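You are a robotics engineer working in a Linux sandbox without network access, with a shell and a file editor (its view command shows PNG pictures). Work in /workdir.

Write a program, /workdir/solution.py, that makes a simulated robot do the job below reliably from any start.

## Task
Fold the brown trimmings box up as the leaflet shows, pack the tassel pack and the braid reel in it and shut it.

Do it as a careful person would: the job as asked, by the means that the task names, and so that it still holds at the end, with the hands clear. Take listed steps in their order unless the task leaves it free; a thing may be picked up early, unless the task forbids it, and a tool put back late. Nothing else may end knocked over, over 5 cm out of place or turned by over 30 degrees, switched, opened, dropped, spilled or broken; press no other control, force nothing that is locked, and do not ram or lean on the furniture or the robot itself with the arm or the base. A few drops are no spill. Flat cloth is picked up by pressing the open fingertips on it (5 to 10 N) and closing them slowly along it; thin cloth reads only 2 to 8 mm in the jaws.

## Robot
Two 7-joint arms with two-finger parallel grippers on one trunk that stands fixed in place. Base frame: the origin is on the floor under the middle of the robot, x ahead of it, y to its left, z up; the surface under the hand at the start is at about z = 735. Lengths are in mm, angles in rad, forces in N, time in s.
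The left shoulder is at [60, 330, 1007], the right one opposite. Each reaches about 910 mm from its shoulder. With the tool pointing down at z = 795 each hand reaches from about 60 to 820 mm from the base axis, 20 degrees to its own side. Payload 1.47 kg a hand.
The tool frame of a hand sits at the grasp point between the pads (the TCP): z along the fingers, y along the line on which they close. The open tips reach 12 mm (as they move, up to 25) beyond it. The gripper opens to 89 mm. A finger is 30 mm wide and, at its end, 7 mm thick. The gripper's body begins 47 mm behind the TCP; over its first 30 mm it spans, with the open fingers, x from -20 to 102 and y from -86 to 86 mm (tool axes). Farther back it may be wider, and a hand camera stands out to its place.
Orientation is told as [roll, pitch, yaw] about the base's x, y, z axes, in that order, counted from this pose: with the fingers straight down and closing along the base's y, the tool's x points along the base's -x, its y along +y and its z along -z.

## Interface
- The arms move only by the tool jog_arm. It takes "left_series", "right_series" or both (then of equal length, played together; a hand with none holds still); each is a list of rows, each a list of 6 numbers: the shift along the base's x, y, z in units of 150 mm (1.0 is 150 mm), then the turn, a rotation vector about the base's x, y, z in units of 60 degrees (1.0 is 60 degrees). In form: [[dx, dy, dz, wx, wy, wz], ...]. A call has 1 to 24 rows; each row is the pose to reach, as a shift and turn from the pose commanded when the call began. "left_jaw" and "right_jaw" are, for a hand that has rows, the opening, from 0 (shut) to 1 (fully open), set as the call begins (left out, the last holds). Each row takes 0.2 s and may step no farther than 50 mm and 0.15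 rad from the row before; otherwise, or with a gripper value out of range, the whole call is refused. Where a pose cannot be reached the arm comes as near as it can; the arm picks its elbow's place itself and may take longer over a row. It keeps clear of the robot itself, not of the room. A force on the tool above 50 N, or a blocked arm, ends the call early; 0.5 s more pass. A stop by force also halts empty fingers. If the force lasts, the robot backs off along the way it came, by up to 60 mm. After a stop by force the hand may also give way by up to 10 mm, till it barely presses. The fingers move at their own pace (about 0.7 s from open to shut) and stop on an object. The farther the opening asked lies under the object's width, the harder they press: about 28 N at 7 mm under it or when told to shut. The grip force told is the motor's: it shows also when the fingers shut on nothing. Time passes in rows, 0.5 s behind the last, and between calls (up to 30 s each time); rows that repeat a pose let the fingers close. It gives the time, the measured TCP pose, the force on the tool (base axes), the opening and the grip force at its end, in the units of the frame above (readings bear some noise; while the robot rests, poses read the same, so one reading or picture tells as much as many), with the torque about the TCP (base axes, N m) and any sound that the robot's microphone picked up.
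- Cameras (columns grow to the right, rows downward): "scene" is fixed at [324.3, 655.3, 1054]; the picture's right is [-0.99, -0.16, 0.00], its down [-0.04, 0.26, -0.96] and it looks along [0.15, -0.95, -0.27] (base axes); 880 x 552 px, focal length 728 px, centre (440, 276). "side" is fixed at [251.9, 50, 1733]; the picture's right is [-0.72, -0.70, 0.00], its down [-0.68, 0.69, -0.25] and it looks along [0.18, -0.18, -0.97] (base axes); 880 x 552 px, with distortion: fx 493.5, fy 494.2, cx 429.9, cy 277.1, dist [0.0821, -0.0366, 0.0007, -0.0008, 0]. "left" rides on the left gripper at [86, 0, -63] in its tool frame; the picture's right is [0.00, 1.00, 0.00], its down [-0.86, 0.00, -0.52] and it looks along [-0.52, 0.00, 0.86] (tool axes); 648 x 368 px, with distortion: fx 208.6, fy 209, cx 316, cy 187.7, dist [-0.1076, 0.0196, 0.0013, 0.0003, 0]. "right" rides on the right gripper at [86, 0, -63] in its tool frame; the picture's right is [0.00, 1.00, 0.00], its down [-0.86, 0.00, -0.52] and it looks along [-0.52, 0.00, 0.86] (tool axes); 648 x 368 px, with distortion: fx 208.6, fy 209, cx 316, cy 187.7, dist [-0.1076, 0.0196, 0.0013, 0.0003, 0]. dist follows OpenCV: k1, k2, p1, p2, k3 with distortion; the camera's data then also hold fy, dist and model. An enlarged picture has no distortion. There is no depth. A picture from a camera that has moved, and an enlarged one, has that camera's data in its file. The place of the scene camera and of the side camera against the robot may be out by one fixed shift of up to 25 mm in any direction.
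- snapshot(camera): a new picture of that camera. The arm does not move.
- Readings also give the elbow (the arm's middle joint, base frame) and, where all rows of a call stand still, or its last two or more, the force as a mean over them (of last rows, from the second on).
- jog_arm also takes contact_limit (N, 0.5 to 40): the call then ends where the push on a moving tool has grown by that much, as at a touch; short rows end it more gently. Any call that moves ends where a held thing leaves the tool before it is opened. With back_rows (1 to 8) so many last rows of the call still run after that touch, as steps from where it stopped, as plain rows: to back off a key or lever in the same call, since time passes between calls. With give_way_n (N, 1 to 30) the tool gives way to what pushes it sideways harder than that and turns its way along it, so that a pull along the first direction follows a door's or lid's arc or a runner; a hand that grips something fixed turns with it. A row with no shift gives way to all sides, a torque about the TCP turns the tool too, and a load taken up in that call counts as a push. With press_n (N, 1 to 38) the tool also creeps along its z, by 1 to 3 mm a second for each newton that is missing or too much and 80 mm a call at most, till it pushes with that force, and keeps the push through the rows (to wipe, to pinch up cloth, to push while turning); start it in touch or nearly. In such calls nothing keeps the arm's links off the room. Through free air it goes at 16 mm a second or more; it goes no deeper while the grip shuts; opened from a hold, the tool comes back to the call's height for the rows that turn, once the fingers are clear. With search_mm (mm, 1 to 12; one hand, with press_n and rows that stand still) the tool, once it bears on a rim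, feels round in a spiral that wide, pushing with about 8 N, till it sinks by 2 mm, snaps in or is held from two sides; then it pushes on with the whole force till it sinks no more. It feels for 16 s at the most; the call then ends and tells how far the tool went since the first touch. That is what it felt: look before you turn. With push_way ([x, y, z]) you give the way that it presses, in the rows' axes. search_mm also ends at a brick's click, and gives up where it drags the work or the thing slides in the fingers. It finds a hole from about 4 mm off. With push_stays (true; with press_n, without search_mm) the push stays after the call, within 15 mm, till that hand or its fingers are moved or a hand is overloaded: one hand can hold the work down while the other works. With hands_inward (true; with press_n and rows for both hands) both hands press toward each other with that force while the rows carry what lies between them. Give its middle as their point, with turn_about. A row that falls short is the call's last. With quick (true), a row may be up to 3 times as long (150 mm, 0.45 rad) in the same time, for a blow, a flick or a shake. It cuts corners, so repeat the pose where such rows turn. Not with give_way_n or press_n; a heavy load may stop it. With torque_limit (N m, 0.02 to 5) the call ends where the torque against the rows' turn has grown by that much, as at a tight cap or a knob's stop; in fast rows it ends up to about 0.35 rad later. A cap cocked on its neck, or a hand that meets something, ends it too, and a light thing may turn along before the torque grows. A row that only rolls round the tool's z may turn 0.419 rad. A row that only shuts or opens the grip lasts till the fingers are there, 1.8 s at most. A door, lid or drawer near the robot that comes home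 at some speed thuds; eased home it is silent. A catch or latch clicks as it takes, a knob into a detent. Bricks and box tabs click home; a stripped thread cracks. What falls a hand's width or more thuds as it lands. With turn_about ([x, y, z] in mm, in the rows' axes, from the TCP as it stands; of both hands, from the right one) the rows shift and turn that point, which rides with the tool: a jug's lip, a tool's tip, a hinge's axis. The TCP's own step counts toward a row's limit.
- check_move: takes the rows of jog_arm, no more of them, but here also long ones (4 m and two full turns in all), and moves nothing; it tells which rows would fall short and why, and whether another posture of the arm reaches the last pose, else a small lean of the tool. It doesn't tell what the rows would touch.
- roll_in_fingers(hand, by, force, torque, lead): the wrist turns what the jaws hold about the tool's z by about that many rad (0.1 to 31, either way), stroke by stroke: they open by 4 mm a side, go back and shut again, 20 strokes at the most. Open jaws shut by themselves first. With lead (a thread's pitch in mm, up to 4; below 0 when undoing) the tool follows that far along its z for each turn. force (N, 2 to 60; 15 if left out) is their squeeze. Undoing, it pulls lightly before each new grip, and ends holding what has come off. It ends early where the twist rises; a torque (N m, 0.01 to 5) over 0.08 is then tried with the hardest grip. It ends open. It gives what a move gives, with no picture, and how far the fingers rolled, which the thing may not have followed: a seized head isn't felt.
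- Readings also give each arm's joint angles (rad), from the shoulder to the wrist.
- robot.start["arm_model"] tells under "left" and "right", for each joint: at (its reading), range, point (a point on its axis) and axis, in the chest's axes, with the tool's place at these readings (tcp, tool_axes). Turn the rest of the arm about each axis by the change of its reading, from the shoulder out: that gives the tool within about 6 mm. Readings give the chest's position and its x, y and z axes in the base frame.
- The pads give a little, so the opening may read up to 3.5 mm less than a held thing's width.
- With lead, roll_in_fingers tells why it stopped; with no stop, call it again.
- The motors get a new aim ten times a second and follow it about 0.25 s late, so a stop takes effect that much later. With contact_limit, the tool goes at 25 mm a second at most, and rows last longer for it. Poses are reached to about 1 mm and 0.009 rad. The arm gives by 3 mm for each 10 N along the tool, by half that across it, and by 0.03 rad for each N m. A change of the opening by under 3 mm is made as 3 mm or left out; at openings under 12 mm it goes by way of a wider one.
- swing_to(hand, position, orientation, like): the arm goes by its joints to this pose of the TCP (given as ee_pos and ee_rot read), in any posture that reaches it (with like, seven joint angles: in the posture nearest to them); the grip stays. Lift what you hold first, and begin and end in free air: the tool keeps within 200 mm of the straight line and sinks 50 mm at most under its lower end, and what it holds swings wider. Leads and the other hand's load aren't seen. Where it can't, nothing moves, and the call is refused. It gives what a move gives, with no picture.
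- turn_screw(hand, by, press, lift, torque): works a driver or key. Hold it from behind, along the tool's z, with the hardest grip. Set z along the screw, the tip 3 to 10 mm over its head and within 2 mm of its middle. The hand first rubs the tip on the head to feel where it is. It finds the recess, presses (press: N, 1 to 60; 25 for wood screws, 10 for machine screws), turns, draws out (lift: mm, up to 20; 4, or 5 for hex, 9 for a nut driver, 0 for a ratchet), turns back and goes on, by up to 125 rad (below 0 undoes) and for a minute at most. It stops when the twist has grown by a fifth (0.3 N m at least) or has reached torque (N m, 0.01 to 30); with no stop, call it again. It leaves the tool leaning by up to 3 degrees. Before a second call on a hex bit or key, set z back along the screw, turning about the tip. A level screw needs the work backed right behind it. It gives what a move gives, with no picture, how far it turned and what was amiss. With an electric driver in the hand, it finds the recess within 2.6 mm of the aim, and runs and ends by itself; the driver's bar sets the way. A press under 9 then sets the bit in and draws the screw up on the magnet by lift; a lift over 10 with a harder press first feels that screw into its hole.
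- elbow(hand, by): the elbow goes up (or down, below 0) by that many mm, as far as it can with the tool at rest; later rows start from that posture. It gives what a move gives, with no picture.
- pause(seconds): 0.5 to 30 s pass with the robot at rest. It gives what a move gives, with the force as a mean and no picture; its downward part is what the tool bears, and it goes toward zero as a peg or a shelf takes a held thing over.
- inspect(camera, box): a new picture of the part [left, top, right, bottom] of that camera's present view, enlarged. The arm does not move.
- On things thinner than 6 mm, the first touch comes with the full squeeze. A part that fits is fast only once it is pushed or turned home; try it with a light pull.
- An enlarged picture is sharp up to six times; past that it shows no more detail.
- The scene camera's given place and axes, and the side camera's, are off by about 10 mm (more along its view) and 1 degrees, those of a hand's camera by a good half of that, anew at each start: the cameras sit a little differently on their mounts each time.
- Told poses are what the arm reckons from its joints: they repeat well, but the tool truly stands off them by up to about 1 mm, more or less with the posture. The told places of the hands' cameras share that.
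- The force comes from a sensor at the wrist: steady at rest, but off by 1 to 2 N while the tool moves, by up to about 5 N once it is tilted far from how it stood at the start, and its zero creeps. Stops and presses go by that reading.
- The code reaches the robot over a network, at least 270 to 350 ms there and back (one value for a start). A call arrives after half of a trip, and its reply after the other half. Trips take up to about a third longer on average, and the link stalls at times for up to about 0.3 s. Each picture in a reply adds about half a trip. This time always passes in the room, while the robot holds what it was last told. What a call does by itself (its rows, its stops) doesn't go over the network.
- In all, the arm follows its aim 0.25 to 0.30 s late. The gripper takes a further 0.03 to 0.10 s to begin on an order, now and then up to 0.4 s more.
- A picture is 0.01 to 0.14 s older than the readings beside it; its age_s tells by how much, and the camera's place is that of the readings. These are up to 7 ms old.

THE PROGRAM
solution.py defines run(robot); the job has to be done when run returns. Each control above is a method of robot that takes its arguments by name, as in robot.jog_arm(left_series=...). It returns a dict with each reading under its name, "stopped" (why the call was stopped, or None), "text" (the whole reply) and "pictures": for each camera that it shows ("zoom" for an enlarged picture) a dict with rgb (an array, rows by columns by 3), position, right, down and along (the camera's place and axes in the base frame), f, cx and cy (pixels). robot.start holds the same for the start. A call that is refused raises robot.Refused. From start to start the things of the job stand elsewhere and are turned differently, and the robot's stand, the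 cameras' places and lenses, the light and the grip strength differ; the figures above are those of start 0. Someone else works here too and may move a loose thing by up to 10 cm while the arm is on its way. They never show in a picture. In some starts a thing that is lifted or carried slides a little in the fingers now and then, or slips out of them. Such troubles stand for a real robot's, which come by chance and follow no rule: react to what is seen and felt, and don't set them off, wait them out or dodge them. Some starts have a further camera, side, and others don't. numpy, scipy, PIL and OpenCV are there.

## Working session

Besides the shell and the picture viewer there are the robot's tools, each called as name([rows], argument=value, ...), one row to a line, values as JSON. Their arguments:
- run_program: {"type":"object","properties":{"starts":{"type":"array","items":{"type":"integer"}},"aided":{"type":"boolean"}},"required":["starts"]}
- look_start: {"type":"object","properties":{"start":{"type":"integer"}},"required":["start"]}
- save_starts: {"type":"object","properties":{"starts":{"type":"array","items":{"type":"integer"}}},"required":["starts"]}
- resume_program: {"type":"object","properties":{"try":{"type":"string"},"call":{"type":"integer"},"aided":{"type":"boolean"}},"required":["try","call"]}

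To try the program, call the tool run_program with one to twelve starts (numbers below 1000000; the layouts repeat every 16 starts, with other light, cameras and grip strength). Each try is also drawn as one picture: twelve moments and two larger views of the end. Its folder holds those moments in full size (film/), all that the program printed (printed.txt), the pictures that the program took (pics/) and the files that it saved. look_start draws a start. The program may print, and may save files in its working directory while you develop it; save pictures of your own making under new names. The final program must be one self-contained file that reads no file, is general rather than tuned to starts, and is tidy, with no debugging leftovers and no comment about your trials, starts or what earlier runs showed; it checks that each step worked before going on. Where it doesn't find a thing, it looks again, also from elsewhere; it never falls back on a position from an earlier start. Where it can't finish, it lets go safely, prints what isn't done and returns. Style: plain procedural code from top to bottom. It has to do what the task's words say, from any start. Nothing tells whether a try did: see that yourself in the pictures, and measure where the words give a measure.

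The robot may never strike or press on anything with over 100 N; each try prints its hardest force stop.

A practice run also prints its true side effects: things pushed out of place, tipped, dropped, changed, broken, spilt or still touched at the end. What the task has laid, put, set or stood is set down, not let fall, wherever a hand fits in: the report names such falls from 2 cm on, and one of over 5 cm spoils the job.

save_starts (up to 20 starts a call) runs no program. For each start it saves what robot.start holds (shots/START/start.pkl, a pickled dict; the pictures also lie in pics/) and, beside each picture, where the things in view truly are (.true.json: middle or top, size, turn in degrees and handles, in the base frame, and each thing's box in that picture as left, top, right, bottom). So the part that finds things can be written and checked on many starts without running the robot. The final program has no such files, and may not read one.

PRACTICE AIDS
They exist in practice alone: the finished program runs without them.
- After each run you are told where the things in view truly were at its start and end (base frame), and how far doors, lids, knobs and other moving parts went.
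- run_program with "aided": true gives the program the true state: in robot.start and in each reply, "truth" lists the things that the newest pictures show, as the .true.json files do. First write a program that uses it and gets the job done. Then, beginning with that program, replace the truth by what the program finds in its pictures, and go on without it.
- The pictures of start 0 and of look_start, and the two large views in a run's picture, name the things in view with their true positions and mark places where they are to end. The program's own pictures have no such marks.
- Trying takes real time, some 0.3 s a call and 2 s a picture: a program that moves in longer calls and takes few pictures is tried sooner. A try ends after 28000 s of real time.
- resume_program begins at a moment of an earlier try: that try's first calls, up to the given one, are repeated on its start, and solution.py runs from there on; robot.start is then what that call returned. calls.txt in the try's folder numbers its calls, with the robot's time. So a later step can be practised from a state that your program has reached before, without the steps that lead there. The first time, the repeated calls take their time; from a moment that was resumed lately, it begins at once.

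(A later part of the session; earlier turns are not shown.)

View /tmp/end48.png

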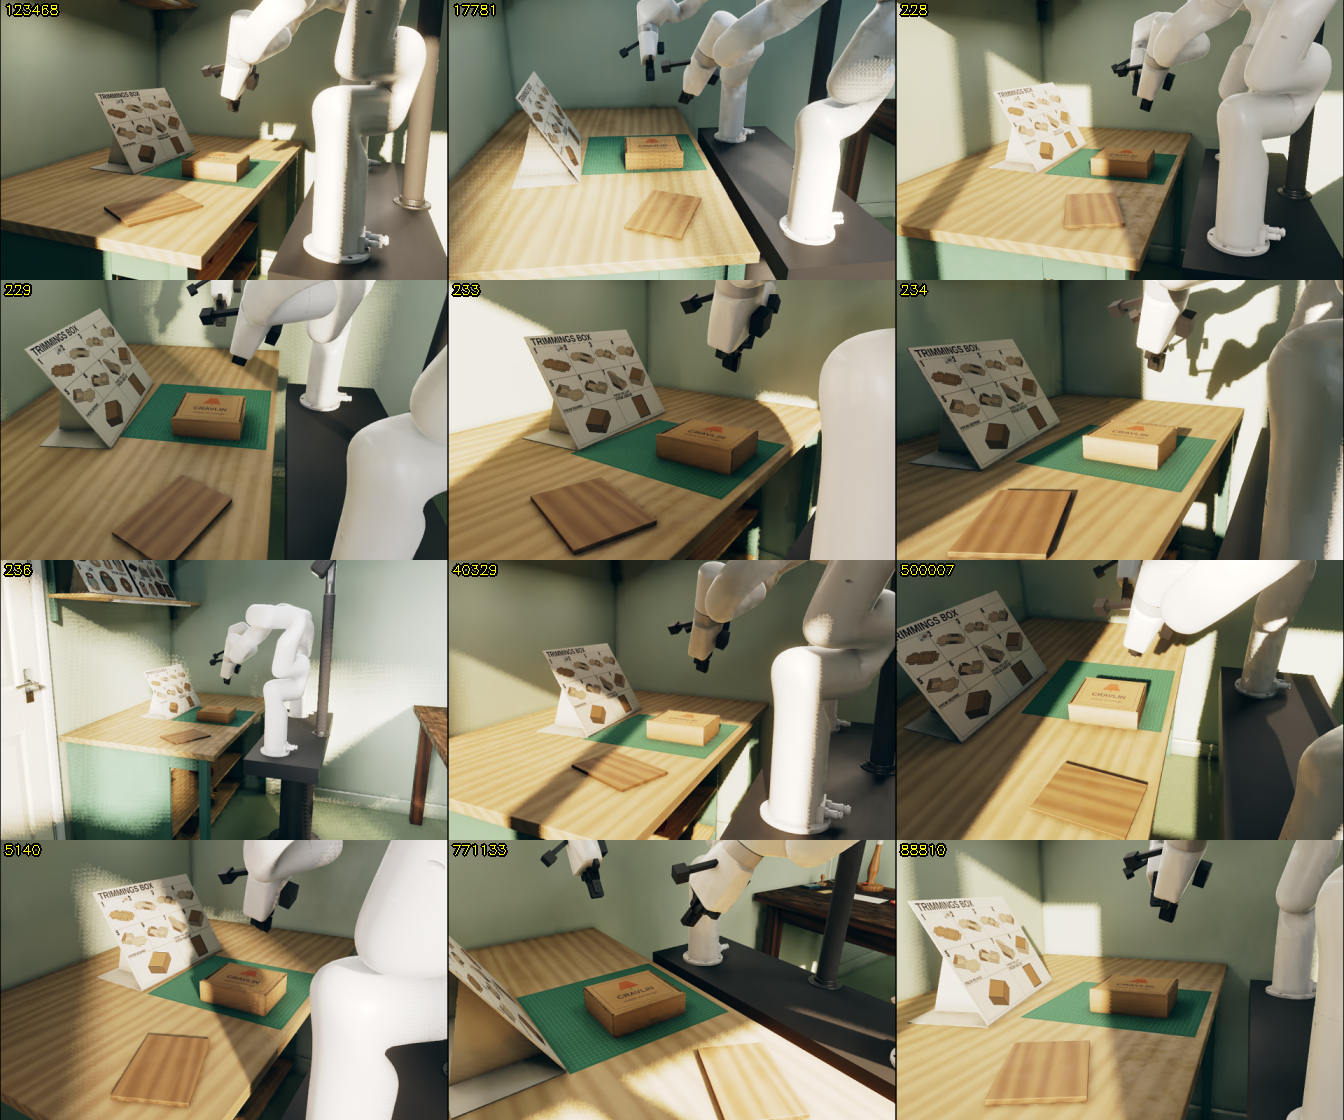

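View /tmp/in48.png

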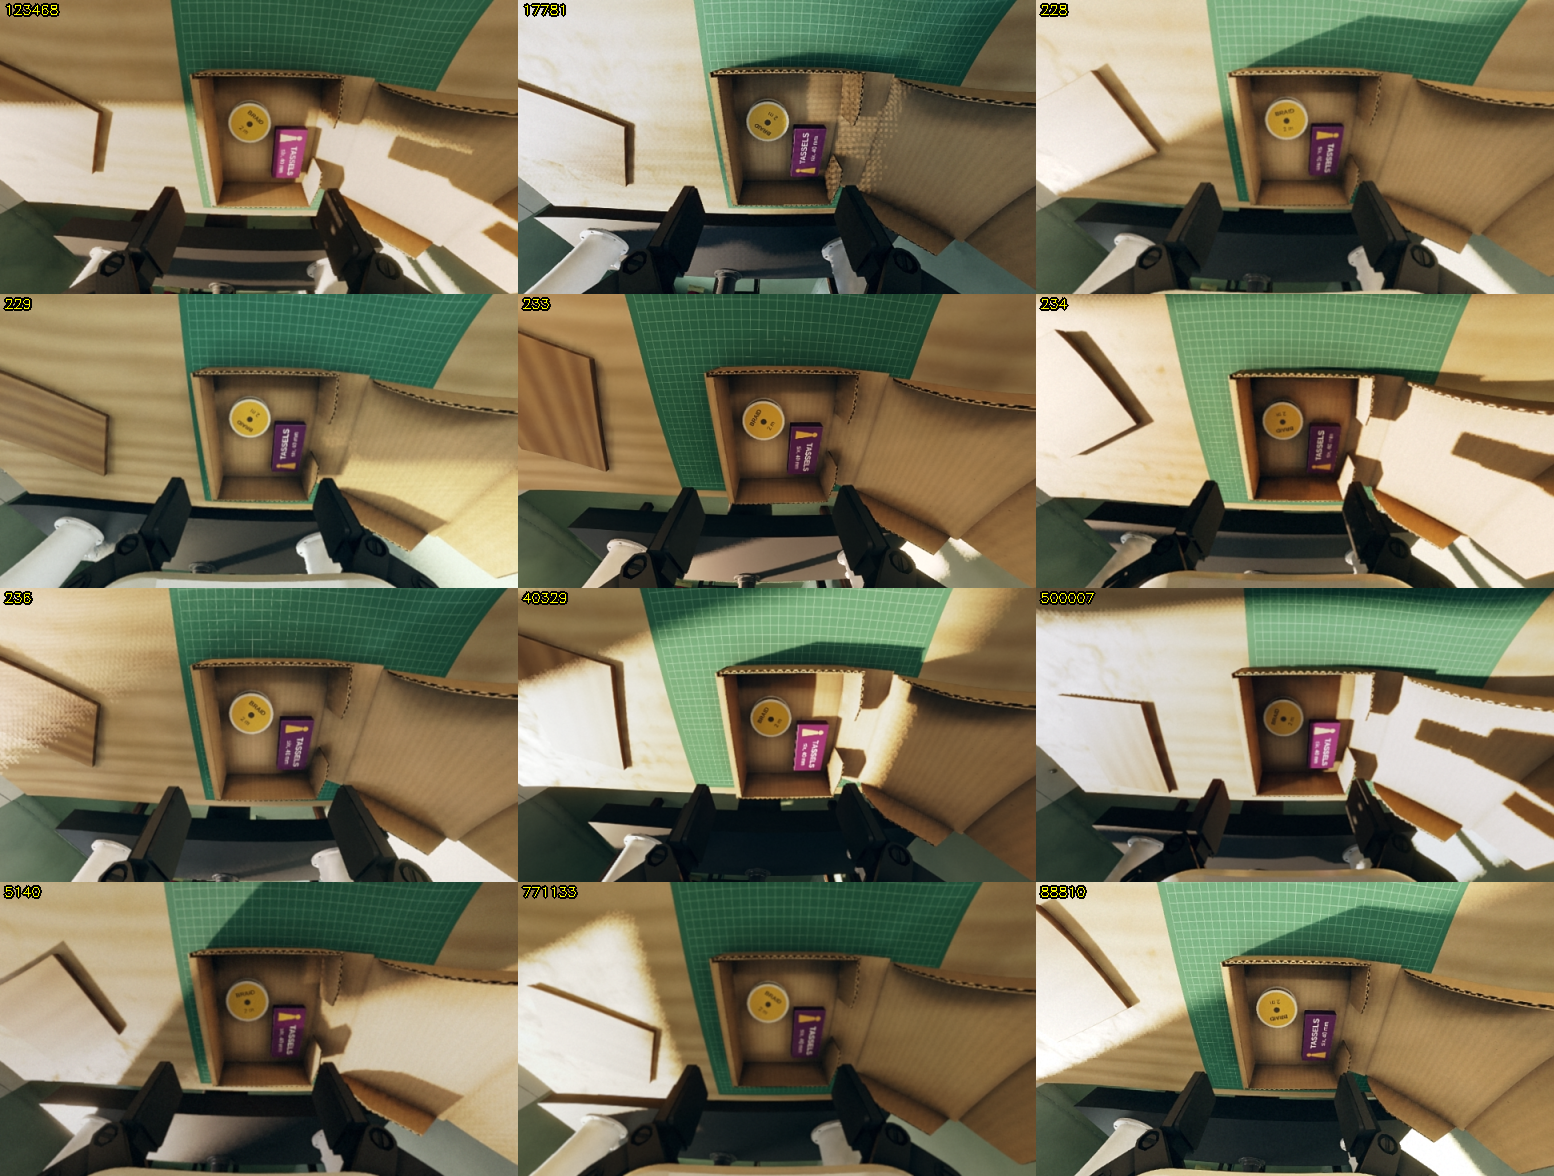

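View /tmp/last48.png

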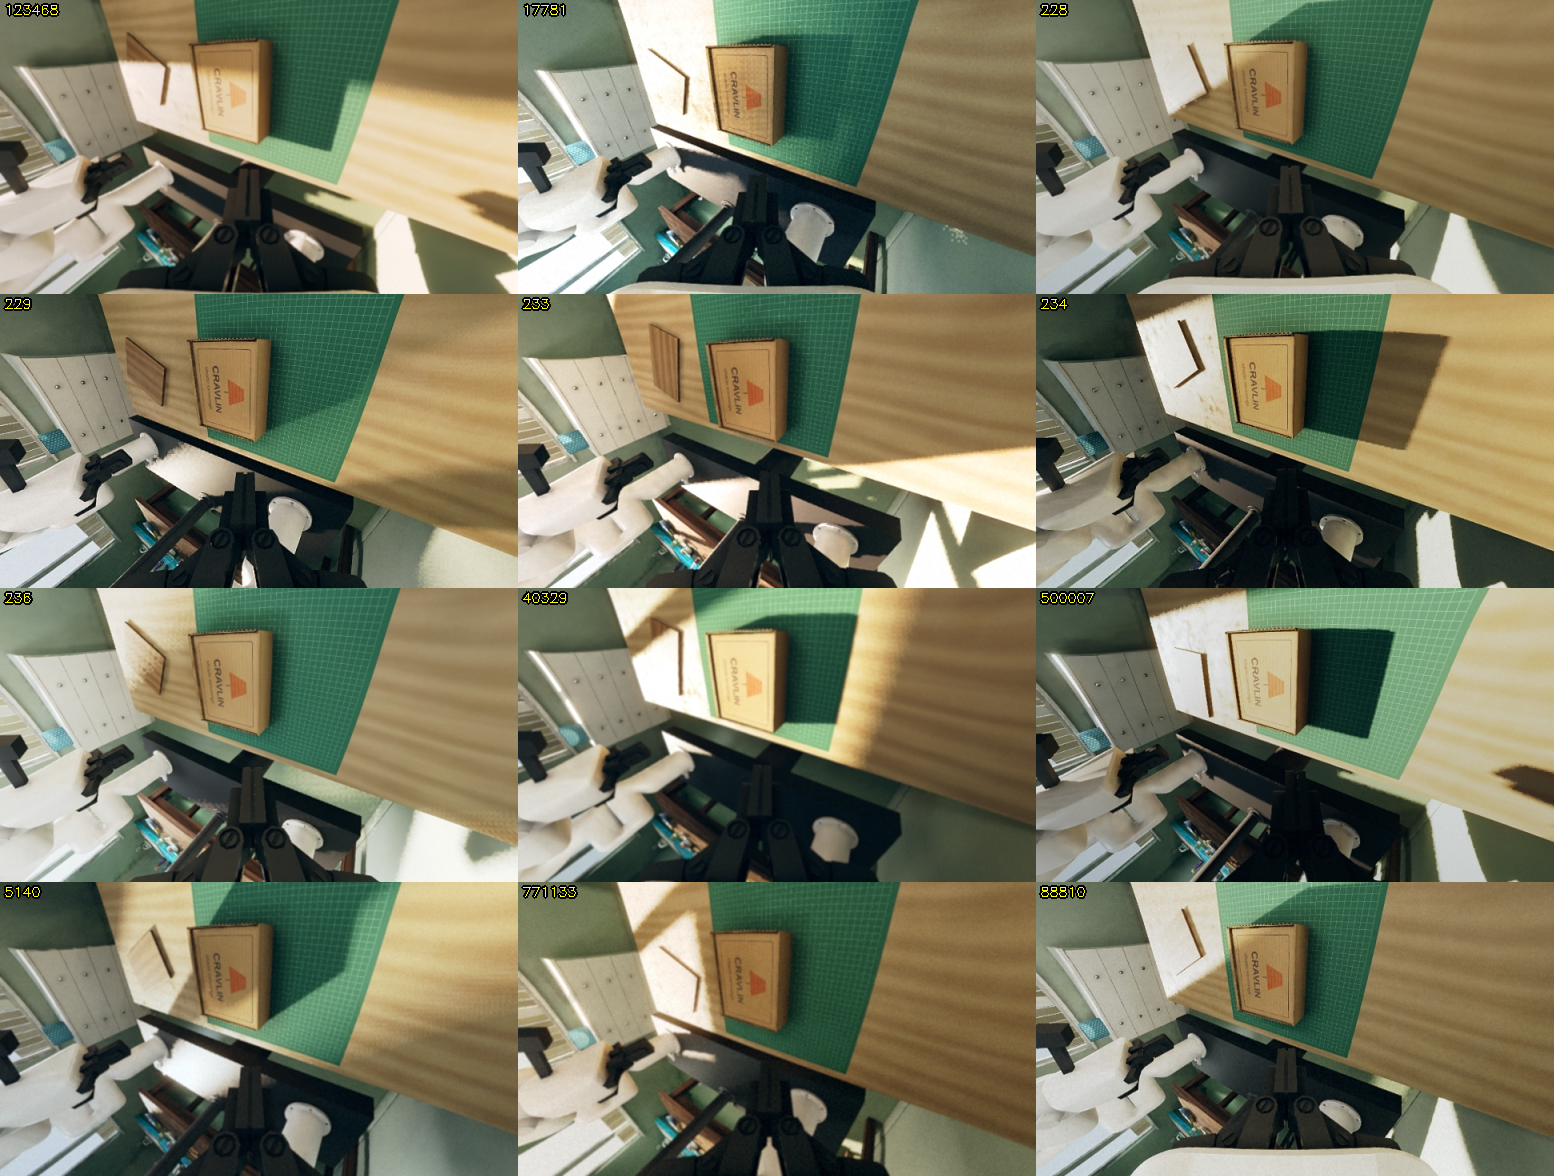

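```bash
cd /workdir; for d in runs/048_start*; do cmp -s solution.py $d/solution.py && echo "$d same: $(cat $d/printed.txt)"; done; grep -nE '^(import|from) |open\(|imread|imwrite|truth|pickle' solution.py
```

```text
runs/048_start123468 same: The box is folded, packed and shut.
runs/048_start17781 same: The box is folded, packed and shut.
runs/048_start228 same: The box is folded, packed and shut.
runs/048_start229 same: The box is folded, packed and shut.
runs/048_start233 same: The box is folded, packed and shut.
runs/048_start234 same: The box is folded, packed and shut.
runs/048_start236 same: The box is folded, packed and shut.
runs/048_start40329 same: The box is folded, packed and shut.
runs/048_start500007 same: The box is folded, packed and shut.
runs/048_start5140 same: The box is folded, packed and shut.
runs/048_start771133 same: The box is folded, packed and shut.
runs/048_start88810 same: The box is folded, packed and shut.
7:import cv2
8:import numpy as np
9:from scipy.ndimage import maximum_filter
10:from scipy.spatial.transform import Rotation
```

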